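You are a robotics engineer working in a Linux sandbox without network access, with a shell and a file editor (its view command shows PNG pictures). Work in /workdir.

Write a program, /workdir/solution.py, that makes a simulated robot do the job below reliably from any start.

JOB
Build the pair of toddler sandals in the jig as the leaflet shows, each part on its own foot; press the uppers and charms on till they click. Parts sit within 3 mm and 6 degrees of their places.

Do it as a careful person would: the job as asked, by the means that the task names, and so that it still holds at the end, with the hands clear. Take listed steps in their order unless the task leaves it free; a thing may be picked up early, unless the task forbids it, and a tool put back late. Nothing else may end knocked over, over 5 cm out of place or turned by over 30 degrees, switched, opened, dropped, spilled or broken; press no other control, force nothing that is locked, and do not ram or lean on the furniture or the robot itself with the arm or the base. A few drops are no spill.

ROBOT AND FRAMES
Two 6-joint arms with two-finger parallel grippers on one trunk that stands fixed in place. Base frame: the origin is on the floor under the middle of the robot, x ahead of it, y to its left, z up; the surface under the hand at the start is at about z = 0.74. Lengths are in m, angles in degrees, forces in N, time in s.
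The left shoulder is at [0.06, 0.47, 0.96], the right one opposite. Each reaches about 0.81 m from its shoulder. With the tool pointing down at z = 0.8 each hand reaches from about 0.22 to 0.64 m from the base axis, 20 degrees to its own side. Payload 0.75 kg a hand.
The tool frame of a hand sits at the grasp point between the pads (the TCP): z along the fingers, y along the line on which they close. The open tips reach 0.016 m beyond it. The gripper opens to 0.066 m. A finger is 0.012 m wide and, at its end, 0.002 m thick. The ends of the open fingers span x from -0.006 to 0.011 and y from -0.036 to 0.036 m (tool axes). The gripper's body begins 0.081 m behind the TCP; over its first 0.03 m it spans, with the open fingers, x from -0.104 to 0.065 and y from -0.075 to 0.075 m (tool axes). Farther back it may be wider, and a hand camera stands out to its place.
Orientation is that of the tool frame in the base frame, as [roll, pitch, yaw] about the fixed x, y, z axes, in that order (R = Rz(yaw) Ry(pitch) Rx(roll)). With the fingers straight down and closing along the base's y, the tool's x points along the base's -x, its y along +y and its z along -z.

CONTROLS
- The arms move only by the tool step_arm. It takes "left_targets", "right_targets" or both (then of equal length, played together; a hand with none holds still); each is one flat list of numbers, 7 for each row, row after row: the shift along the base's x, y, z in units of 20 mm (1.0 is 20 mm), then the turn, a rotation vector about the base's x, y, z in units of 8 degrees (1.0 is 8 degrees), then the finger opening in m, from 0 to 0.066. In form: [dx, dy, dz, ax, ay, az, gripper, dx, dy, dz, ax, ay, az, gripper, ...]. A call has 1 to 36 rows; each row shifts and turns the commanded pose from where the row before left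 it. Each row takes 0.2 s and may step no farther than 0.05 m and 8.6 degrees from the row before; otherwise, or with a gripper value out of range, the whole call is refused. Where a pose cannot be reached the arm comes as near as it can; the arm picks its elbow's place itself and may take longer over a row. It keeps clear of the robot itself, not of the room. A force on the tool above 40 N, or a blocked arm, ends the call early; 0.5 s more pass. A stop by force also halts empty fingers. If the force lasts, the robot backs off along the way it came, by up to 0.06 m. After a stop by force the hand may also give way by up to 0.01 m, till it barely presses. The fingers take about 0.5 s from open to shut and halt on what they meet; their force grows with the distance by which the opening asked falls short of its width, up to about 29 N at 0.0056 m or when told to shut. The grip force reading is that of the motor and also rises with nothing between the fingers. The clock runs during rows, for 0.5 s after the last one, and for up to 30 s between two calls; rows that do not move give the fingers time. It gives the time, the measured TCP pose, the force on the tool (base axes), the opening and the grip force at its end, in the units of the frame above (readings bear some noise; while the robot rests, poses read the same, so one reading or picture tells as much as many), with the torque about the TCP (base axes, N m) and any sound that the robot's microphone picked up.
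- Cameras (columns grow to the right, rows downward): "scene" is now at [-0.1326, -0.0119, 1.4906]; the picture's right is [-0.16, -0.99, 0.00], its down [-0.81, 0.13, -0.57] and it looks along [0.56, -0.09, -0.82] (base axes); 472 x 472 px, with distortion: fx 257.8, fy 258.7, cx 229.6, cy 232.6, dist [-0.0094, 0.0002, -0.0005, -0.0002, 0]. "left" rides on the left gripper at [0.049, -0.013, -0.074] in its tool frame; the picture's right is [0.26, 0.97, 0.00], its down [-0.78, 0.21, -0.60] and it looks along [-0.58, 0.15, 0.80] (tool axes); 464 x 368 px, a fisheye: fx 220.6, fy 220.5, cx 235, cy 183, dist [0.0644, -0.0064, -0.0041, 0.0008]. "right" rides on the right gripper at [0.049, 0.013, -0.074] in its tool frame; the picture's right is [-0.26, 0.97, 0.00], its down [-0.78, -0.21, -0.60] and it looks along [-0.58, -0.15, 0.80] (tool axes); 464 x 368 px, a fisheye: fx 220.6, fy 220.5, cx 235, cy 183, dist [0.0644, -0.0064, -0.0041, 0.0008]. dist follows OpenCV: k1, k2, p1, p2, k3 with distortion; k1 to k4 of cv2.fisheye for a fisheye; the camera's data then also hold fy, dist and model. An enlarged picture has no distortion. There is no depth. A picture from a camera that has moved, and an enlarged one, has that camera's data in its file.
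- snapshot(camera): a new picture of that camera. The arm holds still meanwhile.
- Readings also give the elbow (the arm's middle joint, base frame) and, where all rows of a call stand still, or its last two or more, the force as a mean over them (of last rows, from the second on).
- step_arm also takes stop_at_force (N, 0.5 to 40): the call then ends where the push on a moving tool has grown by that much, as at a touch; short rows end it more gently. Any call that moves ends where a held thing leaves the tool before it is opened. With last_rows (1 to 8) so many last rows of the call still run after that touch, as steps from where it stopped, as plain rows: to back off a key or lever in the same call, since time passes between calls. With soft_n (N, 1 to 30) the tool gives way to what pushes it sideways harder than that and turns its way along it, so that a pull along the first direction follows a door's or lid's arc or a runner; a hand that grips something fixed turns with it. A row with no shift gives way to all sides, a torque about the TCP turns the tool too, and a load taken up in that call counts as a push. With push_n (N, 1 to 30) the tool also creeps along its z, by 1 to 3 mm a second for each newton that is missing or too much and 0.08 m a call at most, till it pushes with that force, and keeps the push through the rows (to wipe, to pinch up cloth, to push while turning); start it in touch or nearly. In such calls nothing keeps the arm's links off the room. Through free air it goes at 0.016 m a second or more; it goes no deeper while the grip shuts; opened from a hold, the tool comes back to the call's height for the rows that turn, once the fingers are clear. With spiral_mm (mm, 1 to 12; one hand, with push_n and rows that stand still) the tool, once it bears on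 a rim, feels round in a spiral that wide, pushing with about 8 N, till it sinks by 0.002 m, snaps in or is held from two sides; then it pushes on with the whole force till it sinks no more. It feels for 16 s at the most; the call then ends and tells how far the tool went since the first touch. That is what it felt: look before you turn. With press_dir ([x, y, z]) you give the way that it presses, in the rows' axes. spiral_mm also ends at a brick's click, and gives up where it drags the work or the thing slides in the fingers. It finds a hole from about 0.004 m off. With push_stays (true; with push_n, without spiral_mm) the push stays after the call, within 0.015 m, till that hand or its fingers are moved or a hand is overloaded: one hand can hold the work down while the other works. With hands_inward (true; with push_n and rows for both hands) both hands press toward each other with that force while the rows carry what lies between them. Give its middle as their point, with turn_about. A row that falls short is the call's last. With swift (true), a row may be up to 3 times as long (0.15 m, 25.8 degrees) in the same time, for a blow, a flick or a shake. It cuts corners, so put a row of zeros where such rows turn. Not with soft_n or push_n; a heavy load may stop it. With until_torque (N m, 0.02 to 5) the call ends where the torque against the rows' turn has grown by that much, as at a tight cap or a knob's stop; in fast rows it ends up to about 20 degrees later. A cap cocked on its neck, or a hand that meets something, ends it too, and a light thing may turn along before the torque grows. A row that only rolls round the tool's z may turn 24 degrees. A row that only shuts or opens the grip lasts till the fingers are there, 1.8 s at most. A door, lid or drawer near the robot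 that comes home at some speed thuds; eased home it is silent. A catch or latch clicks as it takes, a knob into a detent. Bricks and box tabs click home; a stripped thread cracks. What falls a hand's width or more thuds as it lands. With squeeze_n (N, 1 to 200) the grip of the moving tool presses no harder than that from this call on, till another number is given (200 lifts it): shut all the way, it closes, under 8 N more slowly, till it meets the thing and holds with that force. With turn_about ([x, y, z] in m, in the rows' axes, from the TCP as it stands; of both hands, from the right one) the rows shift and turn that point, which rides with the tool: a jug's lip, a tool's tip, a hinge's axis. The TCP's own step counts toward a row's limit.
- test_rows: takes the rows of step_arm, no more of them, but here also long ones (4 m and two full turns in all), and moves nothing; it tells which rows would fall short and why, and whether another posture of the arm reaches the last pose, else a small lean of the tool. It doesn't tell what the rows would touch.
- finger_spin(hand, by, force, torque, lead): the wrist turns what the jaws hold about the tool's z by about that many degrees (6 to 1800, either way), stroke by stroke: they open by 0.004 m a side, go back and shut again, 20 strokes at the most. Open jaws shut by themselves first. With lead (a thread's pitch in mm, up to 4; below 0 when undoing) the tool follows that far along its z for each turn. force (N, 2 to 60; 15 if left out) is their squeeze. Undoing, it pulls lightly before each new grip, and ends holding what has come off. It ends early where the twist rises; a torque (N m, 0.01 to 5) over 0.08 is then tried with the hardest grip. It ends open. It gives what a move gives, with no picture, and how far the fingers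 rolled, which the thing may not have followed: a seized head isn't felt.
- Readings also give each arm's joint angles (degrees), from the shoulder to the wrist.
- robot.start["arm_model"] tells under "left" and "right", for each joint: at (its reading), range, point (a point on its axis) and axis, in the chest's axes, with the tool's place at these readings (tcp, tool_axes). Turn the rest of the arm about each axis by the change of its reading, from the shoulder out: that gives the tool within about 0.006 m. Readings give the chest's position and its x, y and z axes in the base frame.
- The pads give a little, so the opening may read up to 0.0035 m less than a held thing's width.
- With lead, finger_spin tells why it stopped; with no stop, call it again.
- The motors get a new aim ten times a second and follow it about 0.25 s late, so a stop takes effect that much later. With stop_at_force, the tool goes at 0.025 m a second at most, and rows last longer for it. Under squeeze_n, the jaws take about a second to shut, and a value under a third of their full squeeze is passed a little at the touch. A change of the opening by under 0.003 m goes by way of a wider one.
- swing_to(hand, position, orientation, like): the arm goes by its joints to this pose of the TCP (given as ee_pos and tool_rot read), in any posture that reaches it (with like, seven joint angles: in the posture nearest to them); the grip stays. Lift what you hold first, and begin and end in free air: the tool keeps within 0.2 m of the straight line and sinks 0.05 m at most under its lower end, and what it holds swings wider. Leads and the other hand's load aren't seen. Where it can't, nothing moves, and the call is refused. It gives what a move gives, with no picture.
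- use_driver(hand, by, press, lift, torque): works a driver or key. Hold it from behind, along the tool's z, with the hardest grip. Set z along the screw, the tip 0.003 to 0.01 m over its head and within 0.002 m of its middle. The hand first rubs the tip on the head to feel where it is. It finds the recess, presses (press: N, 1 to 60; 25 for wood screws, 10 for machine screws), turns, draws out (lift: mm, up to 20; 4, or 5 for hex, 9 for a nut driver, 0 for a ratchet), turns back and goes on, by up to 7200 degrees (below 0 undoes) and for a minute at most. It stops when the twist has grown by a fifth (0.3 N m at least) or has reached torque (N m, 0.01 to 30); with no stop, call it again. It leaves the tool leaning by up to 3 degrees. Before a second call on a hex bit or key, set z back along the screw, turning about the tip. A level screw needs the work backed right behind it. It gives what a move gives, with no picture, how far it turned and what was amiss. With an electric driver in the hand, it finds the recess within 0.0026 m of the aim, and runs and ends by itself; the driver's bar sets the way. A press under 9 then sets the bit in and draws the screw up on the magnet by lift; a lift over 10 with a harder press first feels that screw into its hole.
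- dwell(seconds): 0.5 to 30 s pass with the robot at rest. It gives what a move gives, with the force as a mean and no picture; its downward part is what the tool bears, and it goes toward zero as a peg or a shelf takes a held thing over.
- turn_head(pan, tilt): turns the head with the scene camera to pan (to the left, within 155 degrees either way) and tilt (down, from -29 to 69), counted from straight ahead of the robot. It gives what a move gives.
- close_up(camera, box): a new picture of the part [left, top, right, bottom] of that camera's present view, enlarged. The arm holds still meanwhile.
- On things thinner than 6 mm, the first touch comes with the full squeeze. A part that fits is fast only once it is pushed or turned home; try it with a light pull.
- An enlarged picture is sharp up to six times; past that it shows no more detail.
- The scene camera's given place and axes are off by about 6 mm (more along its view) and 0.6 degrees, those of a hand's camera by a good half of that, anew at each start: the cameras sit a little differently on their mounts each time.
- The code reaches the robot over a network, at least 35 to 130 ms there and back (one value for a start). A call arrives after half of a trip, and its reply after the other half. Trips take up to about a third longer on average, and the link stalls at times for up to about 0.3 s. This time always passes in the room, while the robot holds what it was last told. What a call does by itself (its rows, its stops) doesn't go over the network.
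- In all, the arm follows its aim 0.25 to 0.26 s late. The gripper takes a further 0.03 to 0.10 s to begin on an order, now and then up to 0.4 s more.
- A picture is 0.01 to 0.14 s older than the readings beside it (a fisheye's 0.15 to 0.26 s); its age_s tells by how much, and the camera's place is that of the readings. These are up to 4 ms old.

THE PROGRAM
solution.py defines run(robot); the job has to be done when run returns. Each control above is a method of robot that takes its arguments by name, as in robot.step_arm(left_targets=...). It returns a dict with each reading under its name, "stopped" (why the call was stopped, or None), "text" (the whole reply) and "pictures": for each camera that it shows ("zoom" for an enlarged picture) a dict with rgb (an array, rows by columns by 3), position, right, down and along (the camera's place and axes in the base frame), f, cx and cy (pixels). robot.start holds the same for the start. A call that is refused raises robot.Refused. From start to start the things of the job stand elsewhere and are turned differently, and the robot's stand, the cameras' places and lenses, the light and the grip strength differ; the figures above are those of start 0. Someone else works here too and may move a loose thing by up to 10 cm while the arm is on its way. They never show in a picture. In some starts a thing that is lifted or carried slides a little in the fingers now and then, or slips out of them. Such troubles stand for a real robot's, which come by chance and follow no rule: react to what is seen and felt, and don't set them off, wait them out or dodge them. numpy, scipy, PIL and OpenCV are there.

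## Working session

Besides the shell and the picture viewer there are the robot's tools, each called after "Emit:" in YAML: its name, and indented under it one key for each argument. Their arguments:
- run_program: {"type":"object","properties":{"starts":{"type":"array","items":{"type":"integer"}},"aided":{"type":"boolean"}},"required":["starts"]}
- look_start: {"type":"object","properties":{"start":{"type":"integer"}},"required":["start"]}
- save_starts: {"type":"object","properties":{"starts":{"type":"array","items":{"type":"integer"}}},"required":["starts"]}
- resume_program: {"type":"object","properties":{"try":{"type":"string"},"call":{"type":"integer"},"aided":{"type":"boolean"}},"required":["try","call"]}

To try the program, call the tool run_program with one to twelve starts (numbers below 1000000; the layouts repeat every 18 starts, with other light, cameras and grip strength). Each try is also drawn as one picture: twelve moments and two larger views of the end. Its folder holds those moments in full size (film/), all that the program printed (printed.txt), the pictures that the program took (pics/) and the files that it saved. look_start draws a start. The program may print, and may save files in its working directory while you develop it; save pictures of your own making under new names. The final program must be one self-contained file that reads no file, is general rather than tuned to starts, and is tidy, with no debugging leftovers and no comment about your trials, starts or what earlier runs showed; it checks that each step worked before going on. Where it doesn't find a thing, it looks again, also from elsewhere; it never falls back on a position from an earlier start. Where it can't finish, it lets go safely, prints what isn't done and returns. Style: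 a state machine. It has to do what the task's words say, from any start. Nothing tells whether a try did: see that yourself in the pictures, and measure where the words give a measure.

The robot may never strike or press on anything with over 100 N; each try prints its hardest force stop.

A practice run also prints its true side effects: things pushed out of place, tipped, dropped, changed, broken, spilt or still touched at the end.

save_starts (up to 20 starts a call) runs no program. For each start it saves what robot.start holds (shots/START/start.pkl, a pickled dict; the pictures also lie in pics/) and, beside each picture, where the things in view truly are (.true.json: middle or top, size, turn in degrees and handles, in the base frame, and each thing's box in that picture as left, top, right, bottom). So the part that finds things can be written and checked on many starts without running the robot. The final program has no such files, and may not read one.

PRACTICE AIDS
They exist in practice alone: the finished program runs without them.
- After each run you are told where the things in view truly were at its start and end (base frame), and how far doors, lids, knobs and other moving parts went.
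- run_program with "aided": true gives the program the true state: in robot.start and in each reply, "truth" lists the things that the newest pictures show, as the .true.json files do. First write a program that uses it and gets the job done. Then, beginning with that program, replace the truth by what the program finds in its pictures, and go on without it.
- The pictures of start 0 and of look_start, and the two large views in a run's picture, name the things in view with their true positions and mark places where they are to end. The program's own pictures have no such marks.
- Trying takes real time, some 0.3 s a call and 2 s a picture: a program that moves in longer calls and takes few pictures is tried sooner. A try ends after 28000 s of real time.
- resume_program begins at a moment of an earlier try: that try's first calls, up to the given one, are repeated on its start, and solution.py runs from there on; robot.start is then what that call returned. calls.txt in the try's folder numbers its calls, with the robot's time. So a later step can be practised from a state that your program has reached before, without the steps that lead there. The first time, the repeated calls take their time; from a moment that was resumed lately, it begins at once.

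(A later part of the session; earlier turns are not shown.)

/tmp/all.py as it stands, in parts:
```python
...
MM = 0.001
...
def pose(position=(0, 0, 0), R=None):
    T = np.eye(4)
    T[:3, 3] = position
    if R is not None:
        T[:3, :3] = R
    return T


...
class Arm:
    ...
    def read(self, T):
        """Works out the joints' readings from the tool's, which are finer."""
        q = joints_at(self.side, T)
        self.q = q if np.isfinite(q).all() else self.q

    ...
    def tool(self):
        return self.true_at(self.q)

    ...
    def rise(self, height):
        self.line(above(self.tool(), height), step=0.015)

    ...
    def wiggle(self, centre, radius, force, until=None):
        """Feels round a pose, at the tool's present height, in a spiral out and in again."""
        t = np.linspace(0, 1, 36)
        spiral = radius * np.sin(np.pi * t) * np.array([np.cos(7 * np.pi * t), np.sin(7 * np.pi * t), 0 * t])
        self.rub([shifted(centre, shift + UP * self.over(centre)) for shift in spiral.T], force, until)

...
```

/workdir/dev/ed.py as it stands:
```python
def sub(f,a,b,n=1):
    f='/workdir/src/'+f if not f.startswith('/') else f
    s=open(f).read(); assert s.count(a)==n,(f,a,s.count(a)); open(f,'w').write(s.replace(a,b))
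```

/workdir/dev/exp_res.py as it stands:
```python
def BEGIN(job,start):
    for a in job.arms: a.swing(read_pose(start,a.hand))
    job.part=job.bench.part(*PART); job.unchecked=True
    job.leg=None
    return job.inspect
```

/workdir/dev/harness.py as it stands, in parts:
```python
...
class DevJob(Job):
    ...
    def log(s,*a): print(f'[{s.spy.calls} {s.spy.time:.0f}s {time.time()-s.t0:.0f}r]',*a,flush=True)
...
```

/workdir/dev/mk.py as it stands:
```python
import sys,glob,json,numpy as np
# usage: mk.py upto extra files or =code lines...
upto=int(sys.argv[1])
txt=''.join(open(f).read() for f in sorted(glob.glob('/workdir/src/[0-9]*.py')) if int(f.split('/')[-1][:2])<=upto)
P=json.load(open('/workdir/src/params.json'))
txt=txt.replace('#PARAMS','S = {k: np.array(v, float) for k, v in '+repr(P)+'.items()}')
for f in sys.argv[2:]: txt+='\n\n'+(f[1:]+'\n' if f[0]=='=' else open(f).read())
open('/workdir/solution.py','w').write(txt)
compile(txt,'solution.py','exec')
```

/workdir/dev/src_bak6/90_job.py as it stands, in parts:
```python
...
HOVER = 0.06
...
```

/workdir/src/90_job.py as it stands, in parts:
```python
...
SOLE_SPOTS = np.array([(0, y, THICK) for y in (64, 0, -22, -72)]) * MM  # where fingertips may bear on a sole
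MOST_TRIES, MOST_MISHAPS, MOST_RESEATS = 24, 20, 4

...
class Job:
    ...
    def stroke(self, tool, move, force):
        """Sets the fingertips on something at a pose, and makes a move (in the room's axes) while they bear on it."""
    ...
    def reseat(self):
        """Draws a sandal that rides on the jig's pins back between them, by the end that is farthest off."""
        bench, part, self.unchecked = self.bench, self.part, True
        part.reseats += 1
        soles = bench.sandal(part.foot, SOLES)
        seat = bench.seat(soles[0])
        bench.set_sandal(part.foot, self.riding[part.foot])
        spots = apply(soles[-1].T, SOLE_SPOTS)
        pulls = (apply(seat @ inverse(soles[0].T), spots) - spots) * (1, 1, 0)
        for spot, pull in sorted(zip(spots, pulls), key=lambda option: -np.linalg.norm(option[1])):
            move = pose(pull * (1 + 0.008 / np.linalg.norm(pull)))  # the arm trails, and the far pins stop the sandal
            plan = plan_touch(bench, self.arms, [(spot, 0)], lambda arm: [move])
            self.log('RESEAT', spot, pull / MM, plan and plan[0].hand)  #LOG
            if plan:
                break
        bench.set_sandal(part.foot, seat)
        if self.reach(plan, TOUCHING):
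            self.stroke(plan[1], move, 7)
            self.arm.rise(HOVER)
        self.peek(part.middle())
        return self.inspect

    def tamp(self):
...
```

```bash
cd /workdir; cp -r src dev/src_bak13; python3 - <<'E'
exec(open('/workdir/dev/ed.py').read())
sub('90_job.py',"MOST_TRIES, MOST_MISHAPS, MOST_RESEATS = 24, 20, 4","MOST_TRIES, MOST_MISHAPS, MOST_RESEATS = 24, 20, 8")
sub('90_job.py',"move = pose(pull * (1 + 0.008 / np.linalg.norm(pull)))  # the arm trails, and the far pins stop the sandal","move = pose(pull * (1 + 0.012 / np.linalg.norm(pull)))  # the arm trails, the fingertips slide, and the far pins stop the sandal")
sub('90_job.py',"""            self.stroke(plan[1], move, 7)
            self.arm.rise(HOVER)
""","""            self.stroke(plan[1], move, 7)
            self.arm.wiggle(self.arm.tool(), 5 * MM, 7)
            self.log('wiggled', (self.arm.tool() - plan[1])[:3, 3] / MM)  #LOG
            self.arm.rise(HOVER)
""")
E
python3 dev/mk.py 99 dev/harness.py dev/exp_res.py "=RESTORE='/workdir/runs/033_start111/st439.pkl'; PART=('ball cushion','R'); STOP_AFTER=('ball cushion','R')"; grep -n "ajar" src/*.py
```

```text
src/80_plan.py:163:    def __init__(self, arm, grasp, wide, ajar, goal, final):
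src/80_plan.py:164:        self.arm, self.grasp, self.wide, self.ajar, self.goal, self.final = arm, grasp, wide, ajar, goal, final
src/80_plan.py:394:    ajar, outline = min(grasp.width + 0.02, WIDEST), part.mesh.cloud(4 * MM)[0]
src/80_plan.py:401:                    terrain.finger_room(tool, ajar) > 2 and terrain.body_room(arm.side, tool) > 0.008 and arm.reaches(tool)
src/80_plan.py:403:                leg = Leg(arm, grasp, WIDEST, ajar, goal, False)
src/90_job.py:585:        self.arm.grip(self.leg.ajar)
src/90_job.py:709:            arm.grip(self.leg.ajar)
```

Emit:
resume_program:
  try: "033_start111"
  call: 396
  aided: true

```text
start 111: the program ran to its end; ended at 688 s after 16 calls; force stops 0; side effects: none; picture: runs/036_start111/film.png
truly, at the start (base frame, m): left outsole middle [0.526, 0.121, 0.755], turned -96.0 degrees; left midsole middle [0.535, -0.332, 0.744], turned -88.0 degrees; left footbed middle [0.568, 0.36, 0.744], turned 176.0 degrees; heel cushion middle [0.345, -0.022, 0.744], turned 101.0 degrees; ball cushion middle [0.351, 0.039, 0.744], turned -179.0 degrees; right outsole middle [0.608, -0.463, 0.755], turned -67.0 degrees; right midsole middle [0.523, 0.228, 0.744], turned -93.0 degrees; right footbed middle [0.533, -0.249, 0.744], turned -91.0 degrees; heel cushion middle [0.304, -0.111, 0.744], turned -126.0 degrees; ball cushion middle [0.308, 0.114, 0.744], turned -113.0 degrees; left toe cap middle [0.342, -0.444, 0.757], turned -167.0 degrees; clover charm middle [0.36, -0.09, 0.744], turned -134.0 degrees; left instep strap middle [0.328, 0.451, 0.762], turned 125.0 degrees; star charm middle [0.288, -0.043, 0.744], turned -147.0 degrees; left heel cup middle [0.39, -0.274, 0.76], turned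 179.0 degrees; right toe cap middle [0.38, 0.22, 0.757], turned -94.0 degrees
truly, at the end (base frame, m): left outsole middle [0.509, -0.004, 0.765], turned -91.0 degrees; left midsole middle [0.508, -0.005, 0.762], turned -91.0 degrees; left footbed middle [0.568, 0.36, 0.744], turned 176.0 degrees; heel cushion middle [0.345, -0.022, 0.744], turned 101.0 degrees; ball cushion middle [0.537, -0.007, 0.762], turned 89.0 degrees; right outsole middle [0.51, -0.116, 0.765], turned -90.0 degrees; right midsole middle [0.51, -0.116, 0.762], turned -90.0 degrees; right footbed middle [0.533, -0.249, 0.744], turned -91.0 degrees; heel cushion middle [0.304, -0.111, 0.744], turned -126.0 degrees; ball cushion middle [0.539, -0.115, 0.762], turned -89.0 degrees; left toe cap middle [0.342, -0.444, 0.757], turned -167.0 degrees; clover charm middle [0.36, -0.09, 0.744], turned -134.0 degrees; left instep strap middle [0.328, 0.451, 0.762], turned 125.0 degrees; left heel cup middle [0.411, -0.354, 0.76], turned -172.0 degrees; right toe cap middle [0.38, 0.22, 0.757], turned -94.0 degrees; flower charm middle [0.32, 0.334, 0.744], turned -22.0 degrees
not done: left heel cushion, right heel cushion, left footbed, right footbed, left toe cap, right toe cap, left heel cup, right heel cup, left strap, right strap, left clover, left star, right flower, right heart
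```

```bash
cd /workdir; cat runs/036_start111/log.txt | cut -c1-220; sed -n 155,300p src/80_plan.py
```

```text
RESTORE /workdir/runs/033_start111/st439.pkl 1.0012048783293306
[443 648s 6r] look#49 right blur 1.2 d [-0.63  0.44 -0.49  0.03  0.05  0.17] Ljig:0.64/285 Louts:0.65/34 Routs:0.09/129 Lmids:1.00/81 Rmids:0.29/428 Lball:0.91/22 Rfoot:0.84/106 Lclov:0.63/19
      focus 0.94/143 moved [ 4.72 -1.33  3.25  2.23 -0.73  1.57] true-est [ 0.94 -8.49 -0.07] yaw 2.3 tilt 6
[443 648s 6r] INSPECT right ball cushion placed [ 4.72 -1.33  3.25  2.23 -0.73  1.57] 0.94 False 0
      sandal R 0.95 194 aside 8.0 proud 7.5 yaw 3.7
[443 648s 7r] RESEAT [ 0.57 -0.1   0.77] [-0.93 -5.67 -0.  ] right
      settle [1.05]
[448 662s 20r] stroke [1.7 1.1 6.5] [-0.52  0.68 -0.52]
[449 666s 28r] stroked [3.1 3.  3.8] [ -6.85 -10.84  -1.43] 0.42639758403974115 0.0
[450 674s 42r] wiggled [ -7.53 -12.66  -2.33]
[454 682s 56r] look#50 right blur 2.6 d [-0.89  0.46  0.71  0.04  0.25  0.15] Ljig:0.82/261 Louts:0.67/54 Routs:0.99/67 Lmids:1.00/160 Rmids:0.91/502 Lball:1.00/21 Rfoot:0.99/131
      focus 0.95/93 moved [ 0.26 -0.28  0.99  0.2   3.74  1.59] true-est [ 0.01 -8.99 -0.8 ] yaw -1.0 tilt 0
[454 682s 56r] INSPECT right ball cushion placed [ 0.26 -0.28  0.99  0.2   3.74  1.59] 0.95 False 0
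      sandal R 1.0 147 aside 0.7 proud 1.2 yaw 0.1
      trace 0.07338358429869704 0.7817101
      trace 0.07117993959968792 0.7910239
      trace 0.07497325911291529 0.7743599
[454 682s 56r] overlap 1.0 0.0 [0. 0. 0.] yaw 2.6 0.78 0.6849517636058082 true-est [-0.11 -8.58  0.18] yaw 0.9 tilt 0
not done: left heel cushion, right heel cushion, left footbed, right footbed, left toe cap, right toe cap, left heel cup, right heel cup, left strap, right strap, left clover, left star, right flower, right heart
        room = np.minimum(q - LOWEST, HIGHEST - q)
        cost = cost + np.where((room > 0).all(-1), (np.clip(1 - room / (15, 15, 25, 60, 20, 15), 0, 1) ** 2).sum(-1), np.inf)
    return cost


class Leg:
    """One carrying of a part: by which arm, in which grasp, with which openings and to where."""

    def __init__(self, arm, grasp, wide, ajar, goal, final):
        self.arm, self.grasp, self.wide, self.ajar, self.goal, self.final = arm, grasp, wide, ajar, goal, final
        self.failures = 0
        self.stops = []  # the poses at which the part is taken up, on this leg and those that follow

    def upright(self):
        return tilt_of(self.goal) < 1


def clearance_cost(terrain, arm, tool, width, slack):
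    """The cost of a tight fit of the hand at a pose, and the best opening there."""
    body = terrain.body_room(arm.side, tool)
    if not (body > 0.006 and arm.reaches(tool)):
        return np.inf, 0
    options = [(min(terrain.finger_room(tool, opening), (opening - width) / 2 / MM + slack), opening)
               for opening in np.minimum(width + np.array([5, 7, 10]) * MM, WIDEST)]
    room, opening = max(options)
    return (np.inf if room < 1 else 10 / room ** 2) + max(0, 1 - body / 0.025) * 2, opening


def resting_places(bench, terrain, part, tight=False):
    """Poses on free table at which a part can be set down on its way. Tight ones are sought only where both hands reach."""
    margin, step, side = (5, 0.006, 0.21) if tight else (12, 0.015, 0.54)
    grid = np.mgrid[0.25:0.62:step, -side:side + MM:step].reshape(2, -1).T
    for point in bench.blocked:
        grid = grid[np.linalg.norm(grid - point[:2], axis=1) > 0.07]
    hull = cv2.convexHull(np.float32(part.mesh.vertices[:, :2]))[:, 0]
    outline = ring(cv2.approxPolyDP(hull, 0.001, True)[:, 0], 0) - part.mesh.middle * (1, 1, 0)
    outline = np.concatenate([subdivide(outline, 3) * k for k in (1, 0.6, 0.2)]) + UP * (TABLE + 0.001)
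    places = []
    for yaw in np.arange(0, KINDS[part.kind][1], (20 if part.mesh.radius > 0.03 else 45) / (2 if tight else 1)):
        R = turn('z', yaw)
        points = outline @ R.T + ring(grid, 0)[:, None]
        clear = terrain.headroom(points, margin) > 0
        free = grid[clear][depth_inside(bench.table, points[clear, :, :2]).min(1) > 1.6 * margin * MM]
        _, first = np.unique(np.round(free / np.where(np.abs(free[:, 1:]) < 0.25, 0.04, 0.1)), axis=0, return_index=True)
        places += [lying(part.mesh, xy, R) for xy in free[first]]
    return np.array(places).reshape(-1, 4, 4)


class Route:
    """The cheapest way to bring a part to one of some poses, with rests on the table where one grasp won't do.

    Holds are pairs of an arm and a grasp. Room for the hand is checked only where a cheap route needs it."""

    REST = 6

    def __init__(self, bench, arms, part, held=None, ignored=()):
        """`held` is the hold in which the part is already, if it is in a hand. `ignored` parts are thought away."""
        self.bench, self.part = bench, part
        self.holds = [(arm, grasp) for arm in arms for grasp in grasps_for(*part.shape)] + [held] * bool(held)
        self.terrain = Terrain(bench, without=[part, *ignored])
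        self.places = np.concatenate([[part.T], bench.seats(part)])
        self.ends = len(self.places)
        self.cost, self.openings, self.screened = self.price(self.places), {}, set()
        for shunned_arm, shunned_grasp in part.shunned:
            self.cost[[arm is shunned_arm and gap(grasp.T, shunned_grasp.T)[1] < 20 for arm, grasp in self.holds], 1:] += 9
        if held:
            self.cost[:-1, 0], self.cost[-1, 0] = np.inf, 0
            self.openings[len(self.holds) - 1, 0] = WIDEST

    def price(self, places):
        tools = np.array([grasp.T for _, grasp in self.holds])[:, None]
        sides = np.array([arm.side for arm, _ in self.holds])
        cost = np.zeros((len(tools), len(places)), np.float32)
        for chunk in np.array_split(np.arange(len(tools)), 1 + cost.size // 50000):
            for side in np.unique(sides[chunk]):
                rows = chunk[sides[chunk] == side]
                cost[rows] = strain(side, places @ tools[rows])
        return cost + np.float32([[grasp.cost / 2 + 0.5] for _, grasp in self.holds])

    def check(self, hold, place):
        arm, grasp = self.holds[hold]
        if hold not in self.screened and place >= self.ends:
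            self.screened.add(hold)
            points = apply(grasp.T, HAND_BODY[::7]) @ self.places[self.ends:, :3, :3].transpose(0, 2, 1) + self.places[self.ends:, None, :3, 3]
            self.cost[hold, self.ends:][self.terrain.headroom(points, 12) < 0.006] = np.inf
        extra, self.openings[hold, place] = clearance_cost(self.terrain, arm, self.places[place] @ grasp.T, grasp.width,
                                                           2 if 0 < place < self.ends else 0)
        self.cost[hold, place] += extra - 0.5

    def cheapest(self, most_rests):
        """The cost of the best route as far as it is known, and its steps as pairs of a hold and a place."""
        cost, ends = self.cost, self.ends
        to_go, onward = [cost[:, 1:ends].min(1)], []
        for _ in range(most_rests):
            onward.append(cost[:, ends:] + to_go[-1][:, None])
            to_go.append((cost[:, ends:] + onward[-1].min(0)).min(1) + self.REST)
        totals = np.array(to_go) + cost[:, 0]
        rests, hold = np.unravel_index(totals.argmin(), totals.shape)
        steps = [(hold, 0)]
        for ahead in onward[:rests][::-1]:
            place = (cost[hold, ends:] + ahead.min(0)).argmin()
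            steps += [(hold, ends + place), (ahead[:, place].argmin(), ends + place)]
            hold = steps[-1][0]
        return totals.min(), steps + [(hold, 1 + cost[hold, 1:ends].argmin())]

    def settle(self, most_rests):
        for attempt in range(400):
            total, steps = self.cheapest(most_rests)
            if not np.isfinite(total):
                break
            for step in steps:
                if step not in self.openings:
                    self.check(*step)
            checked = sum(self.cost[step] for step in steps) + self.REST * (len(steps) // 2 - 1)
            if checked < total + 0.02 * attempt + 0.01:
                return checked, steps
        return np.inf, None

    def first_leg(self):
        for step in zip(*np.nonzero(np.isfinite(self.cost))):
            if step[1] == 0 and step not in self.openings:
                self.check(*step)
        best = self.settle(0)
        for tight in (False, True):
            if best[0] > (6 if tight else 1) * self.REST + 2 and np.isfinite(self.cost[:, 0]).any():
                rests = resting_places(self.bench, self.terrain, self.part, tight)
                self.places, self.cost = np.concatenate([self.places, rests]), np.c_[self.cost, self.price(rests) + 2 * tight]
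                self.screened.clear()
                for most_rests in (1, 2) if len(rests) else ():
                    if best[0] > self.REST * most_rests + 2:
                        best = min(best, self.settle(most_rests), key=lambda route: route[0])
        steps = best[1]
        if steps is None:
            return None
        (hold, _), (_, place) = steps[:2]
        leg = Leg(*self.holds[hold], self.openings[steps[0]], self.openings[steps[1]], self.places[place], place < self.ends)
        leg.stops = [self.places[place] for _, place in steps[::2]]
        leg.total, leg.route = best[0], [(self.holds[h][0].hand, round(np.degrees(np.arcsin(self.holds[h][1].T[2, 0]))), round(float(self.cost[h, p]), 1), np.round(self.places[p][:2, 3], 2).tolist(), round(self.holds[h][1].width / MM)) for h, p in steps]  #LOG
        return leg


# ---------------------------------------------------------------- righting what has fallen or slid

SWINGS = (-60, -54, -48, -42, -36, -30, -15, 0, 15, 30, 36, 42, 48, 54, 60)  # the leans between which a hand turns a part
```

```bash
cd /workdir; python3 dev/tidy.py; cp solution.py dev/final_v2.py; cp -r src dev/src_bak14; wc solution.py; python3 -m pyflakes solution.py 2>/dev/null; python3 -c "import solution"; grep -n "LOG\|print(" solution.py
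```

```text
unused ['_']
unused local search {'pixels'}
lines 2774 longest 153 over 130: 26 prints 2
  2774  18023 141875 solution.py
2109:                print('stopped:', mishap)
2118:        print('not done: ' + ', '.join(undone) if undone else 'both sandals are built')
```

Emit:
run_program:
  starts: [112,113,114,115]

```text
start 112: the program ran to its end; ended at 1531 s after 816 calls; force stops 0; side effects: none; picture: runs/037_start112/film.png
truly, at the start (base frame, m): left outsole middle [0.476, 0.065, 0.755], turned 90.0 degrees; left midsole middle [0.558, -0.392, 0.744], turned -82.0 degrees; left footbed middle [0.515, 0.27, 0.744], turned -90.0 degrees; heel cushion middle [0.244, -0.157, 0.744], turned 87.0 degrees; ball cushion middle [0.322, -0.27, 0.744], turned -40.0 degrees; right outsole middle [0.465, -0.482, 0.755], turned -90.0 degrees; right midsole middle [0.498, 0.179, 0.744], turned -84.0 degrees; right footbed middle [0.468, -0.296, 0.744], turned -91.0 degrees; heel cushion middle [0.274, -0.487, 0.744], turned -112.0 degrees; ball cushion middle [0.298, -0.381, 0.744], turned -162.0 degrees; left toe cap middle [0.464, -0.61, 0.757], turned -44.0 degrees; clover charm middle [0.249, -0.289, 0.744], turned -113.0 degrees; left instep strap middle [0.296, 0.264, 0.762], turned 40.0 degrees; star charm middle [0.269, -0.015, 0.744], turned 35.0 degrees; left heel cup middle [0.388, -0.38, 0.76], turned -171.0 degrees; right toe cap middle [0.596, 0.354, 0.757], turned -102.0 degrees
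truly, at the end (base frame, m): left outsole middle [0.461, -0.053, 0.765], turned -90.0 degrees; left midsole middle [0.462, -0.053, 0.762], turned -90.0 degrees; left footbed middle [0.461, -0.053, 0.77], turned -90.0 degrees; right outsole middle [0.461, -0.166, 0.765], turned -89.0 degrees; right midsole middle [0.462, -0.166, 0.762], turned -89.0 degrees; right footbed middle [0.461, -0.167, 0.77], turned -89.0 degrees; left toe cap middle [0.521, -0.054, 0.791], turned -90.0 degrees; left instep strap middle [0.467, -0.053, 0.797], turned -90.0 degrees; left heel cup middle [0.407, -0.053, 0.794], turned -90.0 degrees; right toe cap middle [0.521, -0.165, 0.791], turned -88.0 degrees; flower charm middle [0.512, -0.164, 0.808], turned -88.0 degrees; right instep strap middle [0.467, -0.166, 0.797], turned -89.0 degrees; heart charm middle [0.467, -0.167, 0.819], turned -89.0 degrees; right heel cup middle [0.407, -0.167, 0.794], turned -88.0 degrees; charm pack middle [0.31, 0.715, 0.749], turned -6.0 degrees; crepe brush middle [0.435, 0.72, 0.75], turned 2.0 degrees
stopped: stopped in row 8 (left hand): the held thing left the tool; the commanded pose is now the measured one
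both sandals are built

start 113: the program ran to its end; ended at 1434 s after 728 calls; force stops 0; side effects: none; picture: runs/037_start113/film.png
truly, at the start (base frame, m): left outsole middle [0.532, -0.033, 0.755], turned -95.0 degrees; left midsole middle [0.528, -0.507, 0.744], turned -120.0 degrees; left footbed middle [0.561, 0.237, 0.744], turned -86.0 degrees; heel cushion middle [0.439, 0.039, 0.744], turned 7.0 degrees; ball cushion middle [0.322, -0.161, 0.744], turned 110.0 degrees; right outsole middle [0.591, -0.65, 0.755], turned 72.0 degrees; right midsole middle [0.533, 0.119, 0.744], turned -100.0 degrees; right footbed middle [0.534, -0.382, 0.744], turned -86.0 degrees; heel cushion middle [0.349, -0.098, 0.744], turned -52.0 degrees; ball cushion middle [0.339, -0.496, 0.744], turned 142.0 degrees; left toe cap middle [0.392, -0.592, 0.757], turned -78.0 degrees; clover charm middle [0.349, -0.316, 0.744], turned -38.0 degrees; left instep strap middle [0.411, 0.115, 0.762], turned -101.0 degrees; star charm middle [0.314, 0.03, 0.744], turned 120.0 degrees; left heel cup middle [0.331, -0.41, 0.76], turned -83.0 degrees; right toe cap middle [0.323, 0.156, 0.757], turned 144.0 degrees
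truly, at the end (base frame, m): left outsole middle [0.511, -0.154, 0.765], turned -90.0 degrees; left midsole middle [0.512, -0.153, 0.762], turned -90.0 degrees; left footbed middle [0.512, -0.154, 0.77], turned -90.0 degrees; right outsole middle [0.511, -0.266, 0.765], turned -89.0 degrees; right midsole middle [0.512, -0.266, 0.762], turned -89.0 degrees; right footbed middle [0.511, -0.266, 0.77], turned -89.0 degrees; left toe cap middle [0.571, -0.154, 0.791], turned -90.0 degrees; clover charm middle [0.562, -0.155, 0.808], turned 0.0 degrees; left instep strap middle [0.517, -0.153, 0.797], turned -89.0 degrees; star charm middle [0.517, -0.152, 0.819], turned -17.0 degrees; left heel cup middle [0.457, -0.154, 0.794], turned -90.0 degrees; right toe cap middle [0.571, -0.264, 0.791], turned -89.0 degrees; right instep strap middle [0.517, -0.266, 0.797], turned -89.0 degrees; heart charm middle [0.517, -0.267, 0.819], turned -89.0 degrees; right heel cup middle [0.457, -0.267, 0.794], turned -88.0 degrees; charm pack middle [0.36, 0.615, 0.749], turned -6.0 degrees
both sandals are built

start 114: the program ran to its end; ended at 1709 s after 895 calls; force stops 0; side effects: none; picture: runs/037_start114/film.png
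truly, at the start (base frame, m): left outsole middle [0.549, 0.179, 0.755], turned -98.0 degrees; left midsole middle [0.551, -0.299, 0.744], turned -80.0 degrees; left footbed middle [0.738, 0.353, 0.744], turned 146.0 degrees; heel cushion middle [0.348, -0.238, 0.744], turned -119.0 degrees; ball cushion middle [0.386, -0.009, 0.744], turned 163.0 degrees; right outsole middle [0.698, -0.435, 0.755], turned 104.0 degrees; right midsole middle [0.433, 0.325, 0.744], turned -92.0 degrees; right footbed middle [0.56, -0.205, 0.744], turned -88.0 degrees; heel cushion middle [0.411, -0.487, 0.744], turned -43.0 degrees; ball cushion middle [0.386, -0.105, 0.744], turned -106.0 degrees; left toe cap middle [0.366, -0.337, 0.757], turned -139.0 degrees; clover charm middle [0.369, -0.182, 0.744], turned 91.0 degrees; left instep strap middle [0.392, 0.068, 0.762], turned 46.0 degrees; star charm middle [0.39, 0.135, 0.744], turned 7.0 degrees; left heel cup middle [0.418, -0.239, 0.76], turned 100.0 degrees; right toe cap middle [0.5, 0.434, 0.757], turned 174.0 degrees
truly, at the end (base frame, m): left outsole middle [0.559, 0.046, 0.765], turned -91.0 degrees; left midsole middle [0.558, 0.046, 0.762], turned -91.0 degrees; left footbed middle [0.558, 0.046, 0.77], turned -91.0 degrees; right outsole middle [0.561, -0.066, 0.765], turned -89.0 degrees; right midsole middle [0.562, -0.066, 0.762], turned -89.0 degrees; right footbed middle [0.561, -0.066, 0.77], turned -89.0 degrees; left toe cap middle [0.618, 0.045, 0.791], turned -91.0 degrees; clover charm middle [0.61, 0.044, 0.808], turned 89.0 degrees; left instep strap middle [0.565, 0.046, 0.797], turned -91.0 degrees; star charm middle [0.565, 0.048, 0.819], turned -19.0 degrees; left heel cup middle [0.505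, 0.047, 0.794], turned -91.0 degrees; right toe cap middle [0.621, -0.064, 0.791], turned -88.0 degrees; flower charm middle [0.612, -0.064, 0.808], turned 31.0 degrees; right instep strap middle [0.567, -0.066, 0.797], turned -88.0 degrees; heart charm middle [0.567, -0.067, 0.819], turned -88.0 degrees; right heel cup middle [0.508, -0.067, 0.794], turned -89.0 degrees
both sandals are built

start 115: the program ran to its end; ended at 1657 s after 861 calls; force stops 0; side effects: none; picture: runs/037_start115/film.png
truly, at the start (base frame, m): left outsole middle [0.53, 0.025, 0.755], turned -88.0 degrees; left midsole middle [0.657, -0.438, 0.744], turned -93.0 degrees; left footbed middle [0.515, 0.221, 0.744], turned -82.0 degrees; heel cushion middle [0.317, -0.265, 0.744], turned 69.0 degrees; ball cushion middle [0.366, -0.096, 0.744], turned -168.0 degrees; right outsole middle [0.394, -0.631, 0.755], turned 131.0 degrees; right midsole middle [0.522, 0.124, 0.744], turned -90.0 degrees; right footbed middle [0.54, -0.338, 0.744], turned -97.0 degrees; heel cushion middle [0.389, -0.302, 0.744], turned -139.0 degrees; ball cushion middle [0.322, -0.167, 0.744], turned -85.0 degrees; left toe cap middle [0.501, -0.45, 0.757], turned 64.0 degrees; clover charm middle [0.318, -0.49, 0.744], turned 112.0 degrees; left instep strap middle [0.553, 0.328, 0.762], turned 28.0 degrees; star charm middle [0.375, -0.019, 0.744], turned 135.0 degrees; left heel cup middle [0.405, -0.377, 0.76], turned -69.0 degrees; right toe cap middle [0.373, 0.2, 0.757], turned 82.0 degrees
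truly, at the end (base frame, m): left outsole middle [0.509, -0.104, 0.765], turned -91.0 degrees; left midsole middle [0.509, -0.104, 0.762], turned -91.0 degrees; left footbed middle [0.509, -0.105, 0.77], turned -91.0 degrees; right outsole middle [0.509, -0.217, 0.765], turned -90.0 degrees; right midsole middle [0.509, -0.217, 0.762], turned -90.0 degrees; right footbed middle [0.509, -0.217, 0.77], turned -90.0 degrees; left toe cap middle [0.569, -0.106, 0.791], turned -90.0 degrees; left instep strap middle [0.515, -0.104, 0.797], turned -91.0 degrees; left heel cup middle [0.455, -0.103, 0.794], turned -92.0 degrees; right toe cap middle [0.569, -0.217, 0.791], turned -89.0 degrees; flower charm middle [0.56, -0.216, 0.808], turned 151.0 degrees; right instep strap middle [0.515, -0.217, 0.797], turned -90.0 degrees; heart charm middle [0.515, -0.218, 0.819], turned -90.0 degrees; right heel cup middle [0.455, -0.217, 0.794], turned -91.0 degrees; charm pack middle [0.36, 0.665, 0.749], turned -6.0 degrees; balm tin middle [0.35, 0.77, 0.749], turned -90.0 degrees
both sandals are built
```

View /workdir/runs/037_start112/film.png

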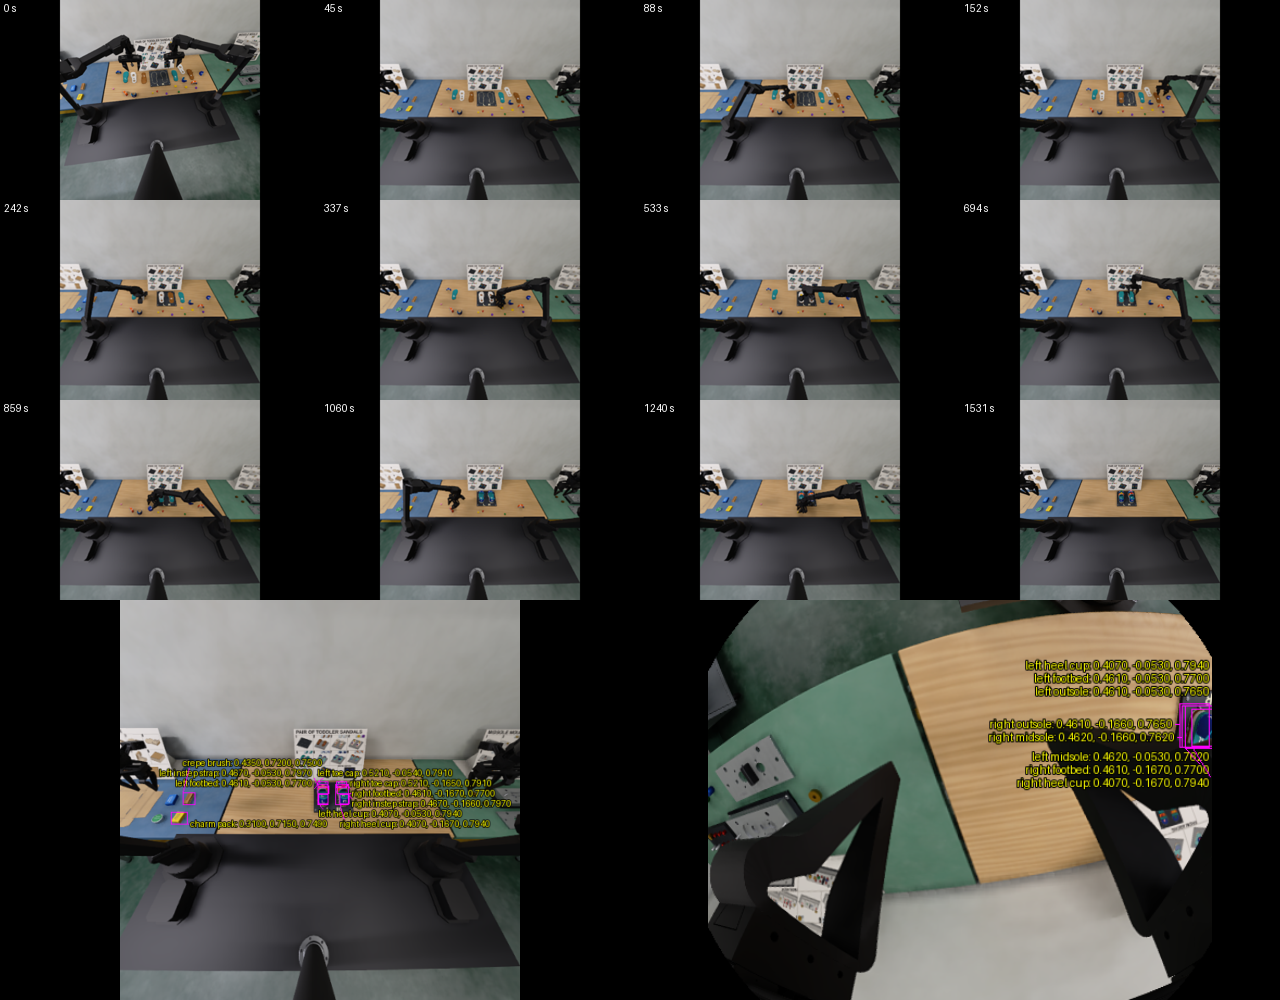

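```bash
cd /workdir; ls runs/037_start112 runs/037_start112/film; for s in 112 113 114 115; do ls runs/037_start$s/pics | tail -4; done; cat dev/vp.py
```

```text
runs/037_start112:
calls.txt
film
film.png
pics
printed.txt
solution.py

runs/037_start112/film:
00_0s.png
01_45s.png
02_88s.png
03_152s.png
04_242s.png
05_337s.png
06_533s.png
07_694s.png
08_859s.png
09_1060s.png
10_1240s.png
11_1531s.png
876_right.json
876_right.png
877_zoom.json
877_zoom.png
790_right.json
790_right.png
791_zoom.json
791_zoom.png
958_right.json
958_right.png
959_zoom.json
959_zoom.png
926_right.json
926_right.png
927_zoom.json
927_zoom.png
# vp.py RUN call... : montage of the program's own pictures
import sys,glob,cv2,numpy as np
run=sys.argv[1]; ims=[]
for a in sys.argv[2:]:
    lo,_,hi=a.partition('-'); 
    for f in sorted(glob.glob(f'/workdir/runs/{run}/pics/*.png'),key=lambda f:int(f.split('/')[-1].split('_')[0])):
        k=int(f.split('/')[-1].split('_')[0])
        if int(lo)<=k<=int(hi or lo): ims.append((f.split('/')[-1][:-4],cv2.imread(f)))
n=len(ims); cols=2 if n<=4 else 3 if n<=9 else 4 if n<=16 else 6; w=1680//cols; h=w*4//5; rows=(n+cols-1)//cols
W=np.zeros((rows*h,cols*w,3),np.uint8)
for k,(name,im) in enumerate(ims):
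    s=min(w/im.shape[1],h/im.shape[0]); im=cv2.resize(im,None,fx=s,fy=s,interpolation=cv2.INTER_AREA if s<1 else cv2.INTER_CUBIC)[:h,:w].copy()
    cv2.putText(im,name,(3,14),0,0.5,(0,0,255),1,cv2.LINE_AA); W[k//cols*h:k//cols*h+im.shape[0],k%cols*w:k%cols*w+im.shape[1]]=im
cv2.imwrite('/tmp/a.png',W); print(n)
```

```bash
cd /workdir; head -c 600 runs/037_start112/calls.txt; cat runs/037_start112/pics/876_right.json | head -c 800; cat > dev/chk.py <<'E'
# chk.py RUN... : per run, the hand pictures that show the cushions in the midsoles, and the last ones
import sys,glob,cv2,json,numpy as np
rows=[]
for run in sys.argv[1:]:
    fs=sorted(glob.glob(f'/workdir/runs/{run}/pics/*.png'),key=lambda f:int(f.split('/')[-1].split('_')[0]))
    hand=[f for f in fs if f.endswith(('left.png','right.png'))]
    def score(f):
        im=cv2.imread(f); hsv=cv2.cvtColor(im,cv2.COLOR_BGR2HSV).astype(int); h,s,v=hsv.transpose(2,0,1)
        out=[]
        white=((s<60)&(v>110)).astype(np.uint8)
        for m in ((h>20)&(h<35)&(s>130)&(v>100),(h>125)&(h<150)&(s>70)&(v>50)):
            n,lab,st,_=cv2.connectedComponentsWithStats(m.astype(np.uint8)); c=0
            for i in range(1,n):
                if st[i,4]>90:
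                    b=(lab==i).astype(np.uint8); r=cv2.dilate(b,np.ones((11,11),np.uint8))-cv2.dilate(b,np.ones((7,7),np.uint8))
                    c+= (white[r>0].mean()>0.6)
            out.append(c)
        return out
    sc=[score(f) for f in hand]
    both=[k for k,s in enumerate(sc) if s[0]>=2 and s[1]>=2] or [k for k,s in enumerate(sc) if s[0]+s[1]>=3] or [0]
    pick=[hand[both[0]],hand[both[-1]],hand[-2],hand[-1]]
    ims=[]
    for f in pick:
        im=cv2.imread(f)[0:330,20:440].copy(); cv2.putText(im,run[4:]+' '+f.split('/')[-1][:-4],(3,14),0,0.5,(0,0,255),1,cv2.LINE_AA); ims.append(im)
    rows.append(np.hstack(ims))
cv2.imwrite('/tmp/a.png',np.vstack(rows))
E
python3 dev/chk.py 037_start112 037_start113 037_start114 037_start115
```

```text
1 1.9 s swing_to
2 2.7 s step_arm
3 3.2 s snapshot
4 4.5 s step_arm
5 5.0 s snapshot
6 6.8 s swing_to
7 8.3 s swing_to
8 9.1 s step_arm
9 9.7 s snapshot
10 10.9 s step_arm
11 11.4 s snapshot
12 13.2 s swing_to
13 14.4 s turn_head
14 14.5 s snapshot
15 14.6 s close_up
16 14.7 s close_up
17 14.8 s close_up
18 15.5 s close_up
19 15.6 s close_up
20 15.6 s close_up
21 15.7 s close_up
22 15.8 s close_up
23 17.4 s close_up
24 19.1 s close_up
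25 20.1 s close_up
26 20.9 s close_up
27 21.5 s close_up
28 21.9 s close_up
29 22.1 s close_up
30 22.5 s close_up
31 22.8 s close_up
32 23.1 s close_up
33 23.5 s{"position": [0.476, -0.1901, 0.9735], "right": [-0.866, -0.4965, -0.0597], "down": [-0.4698, 0.7668, 0.4376], "along": [-0.1715, 0.407, -0.8972], "f": 220.6, "cx": 235.0, "cy": 183.0, "fy": 220.5, "dist": [0.0644, -0.0064, -0.0041, 0.0008], "model": "fisheye", "age_s": 0.198}
```

View /tmp/a.png

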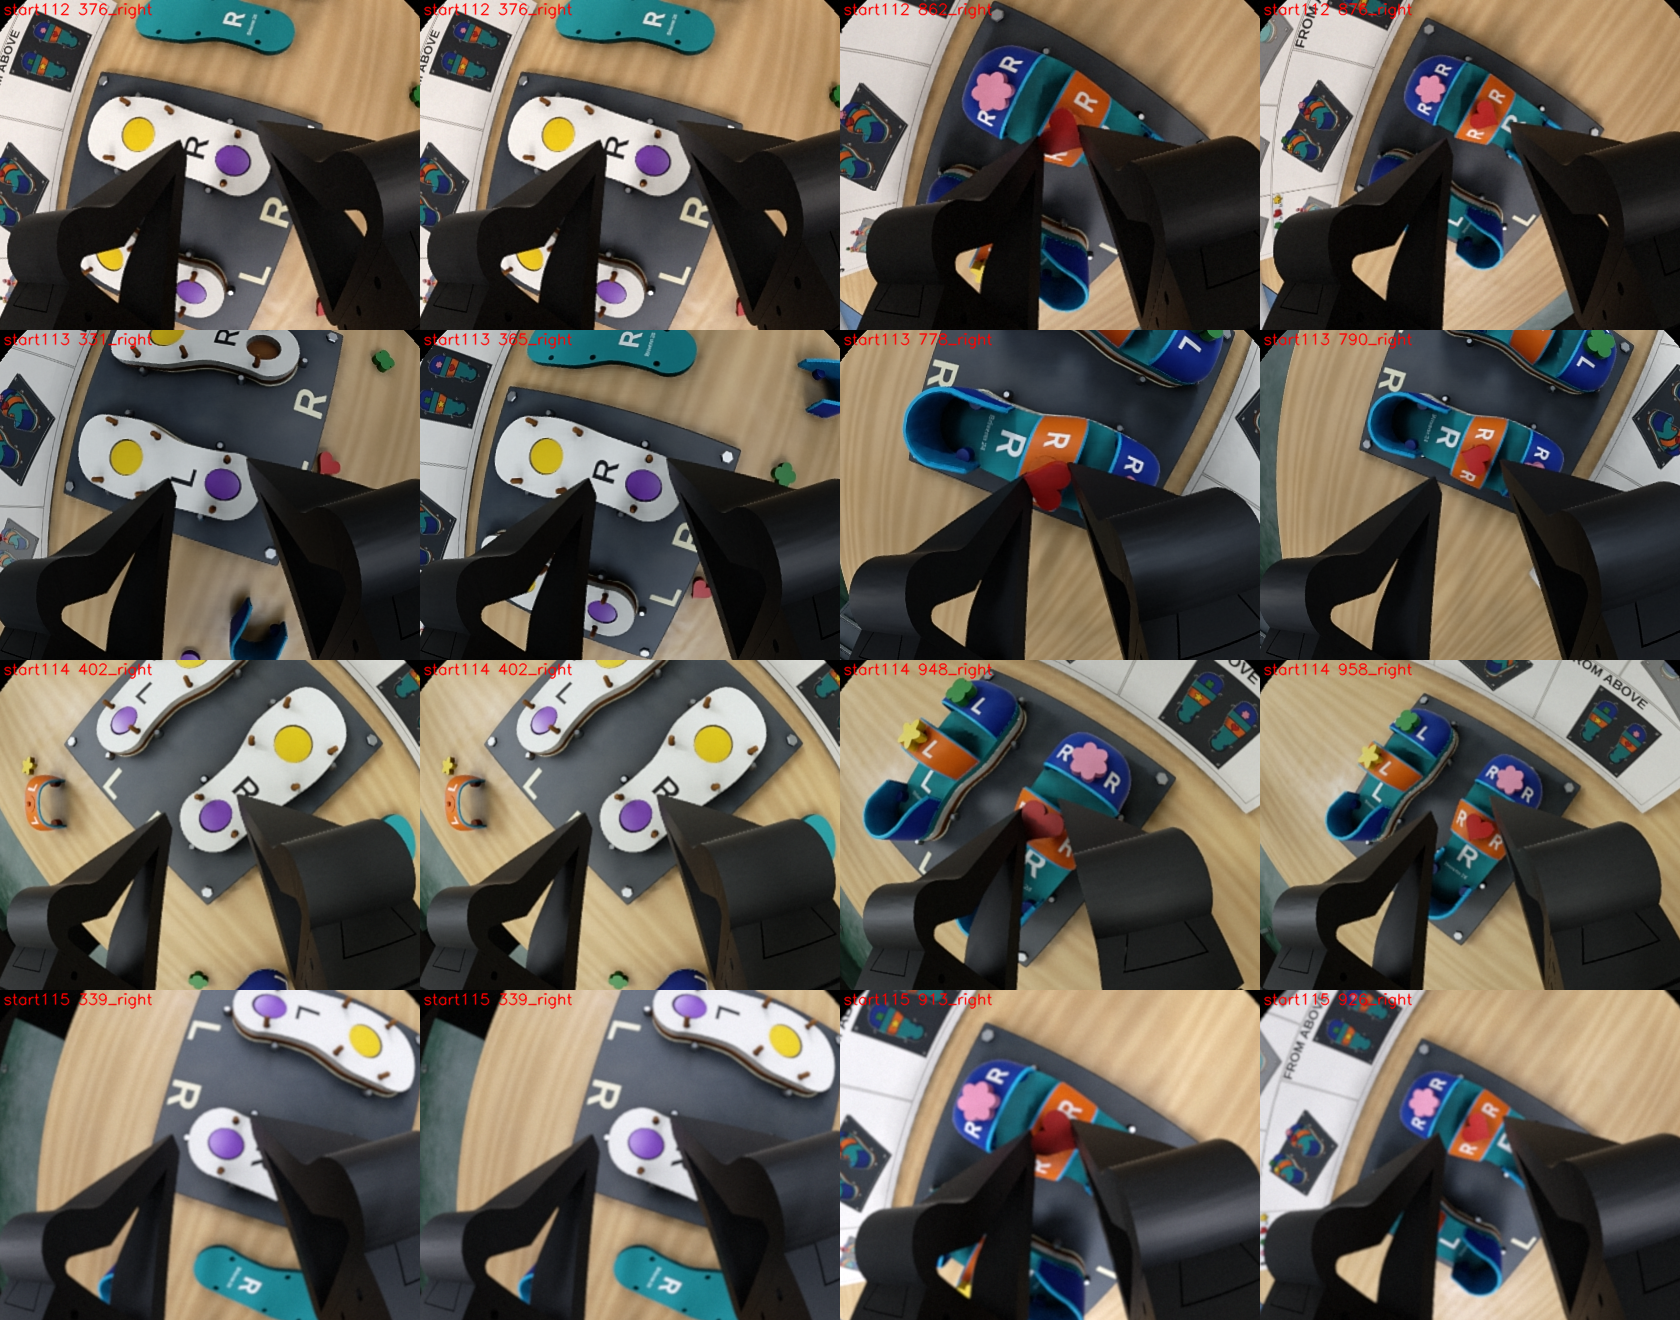

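```bash
cd /workdir; cat > dev/chk2.py <<'E'
# chk2.py RUN... : per run, the last hand pictures that best show each charm
import sys,glob,cv2,numpy as np
rows=[]
for run in sys.argv[1:]:
    fs=sorted(glob.glob(f'/workdir/runs/{run}/pics/*.png'),key=lambda f:int(f.split('/')[-1].split('_')[0]))
    hand=[f for f in fs if f.endswith(('left.png','right.png'))][-22:]
    def score(f):
        hsv=cv2.cvtColor(cv2.imread(f),cv2.COLOR_BGR2HSV).astype(int); h,s,v=hsv.transpose(2,0,1)
        navy=cv2.dilate(((h>108)&(h<128)&(s>130)&(v>40)).astype(np.uint8),np.ones((15,15),np.uint8))>0
        org=cv2.dilate(((h>5)&(h<15)&(s>190)&(v>110)).astype(np.uint8),np.ones((15,15),np.uint8))>0
        return min((((h>50)&(h<78)&(s>120)&(v>50))&navy).sum(),(((h>21)&(h<33)&(s>130)&(v>110))&org).sum())
    sc=np.array([score(f) for f in hand]); good=np.nonzero(sc>min(60,0.5*sc.max()))[0]
    f=hand[good[-1]]
    im=cv2.imread(f); cv2.putText(im,run[4:]+' '+f.split('/')[-1][:-4],(3,14),0,0.5,(0,0,255),1,cv2.LINE_AA)
    end=cv2.imread(sorted(glob.glob(f'/workdir/runs/{run}/film/*.png'))[-1]); H,W=end.shape[:2]
    end=cv2.resize(end[int(H*.36):int(H*.62),int(W*.25):int(W*.78)],(750,368),interpolation=cv2.INTER_CUBIC)
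    rows.append(np.hstack([im,end]))
cv2.imwrite('/tmp/b.png',np.vstack(rows))
E
python3 dev/chk2.py 037_start112 037_start113 037_start114 037_start115
```

```text
(no output)
```

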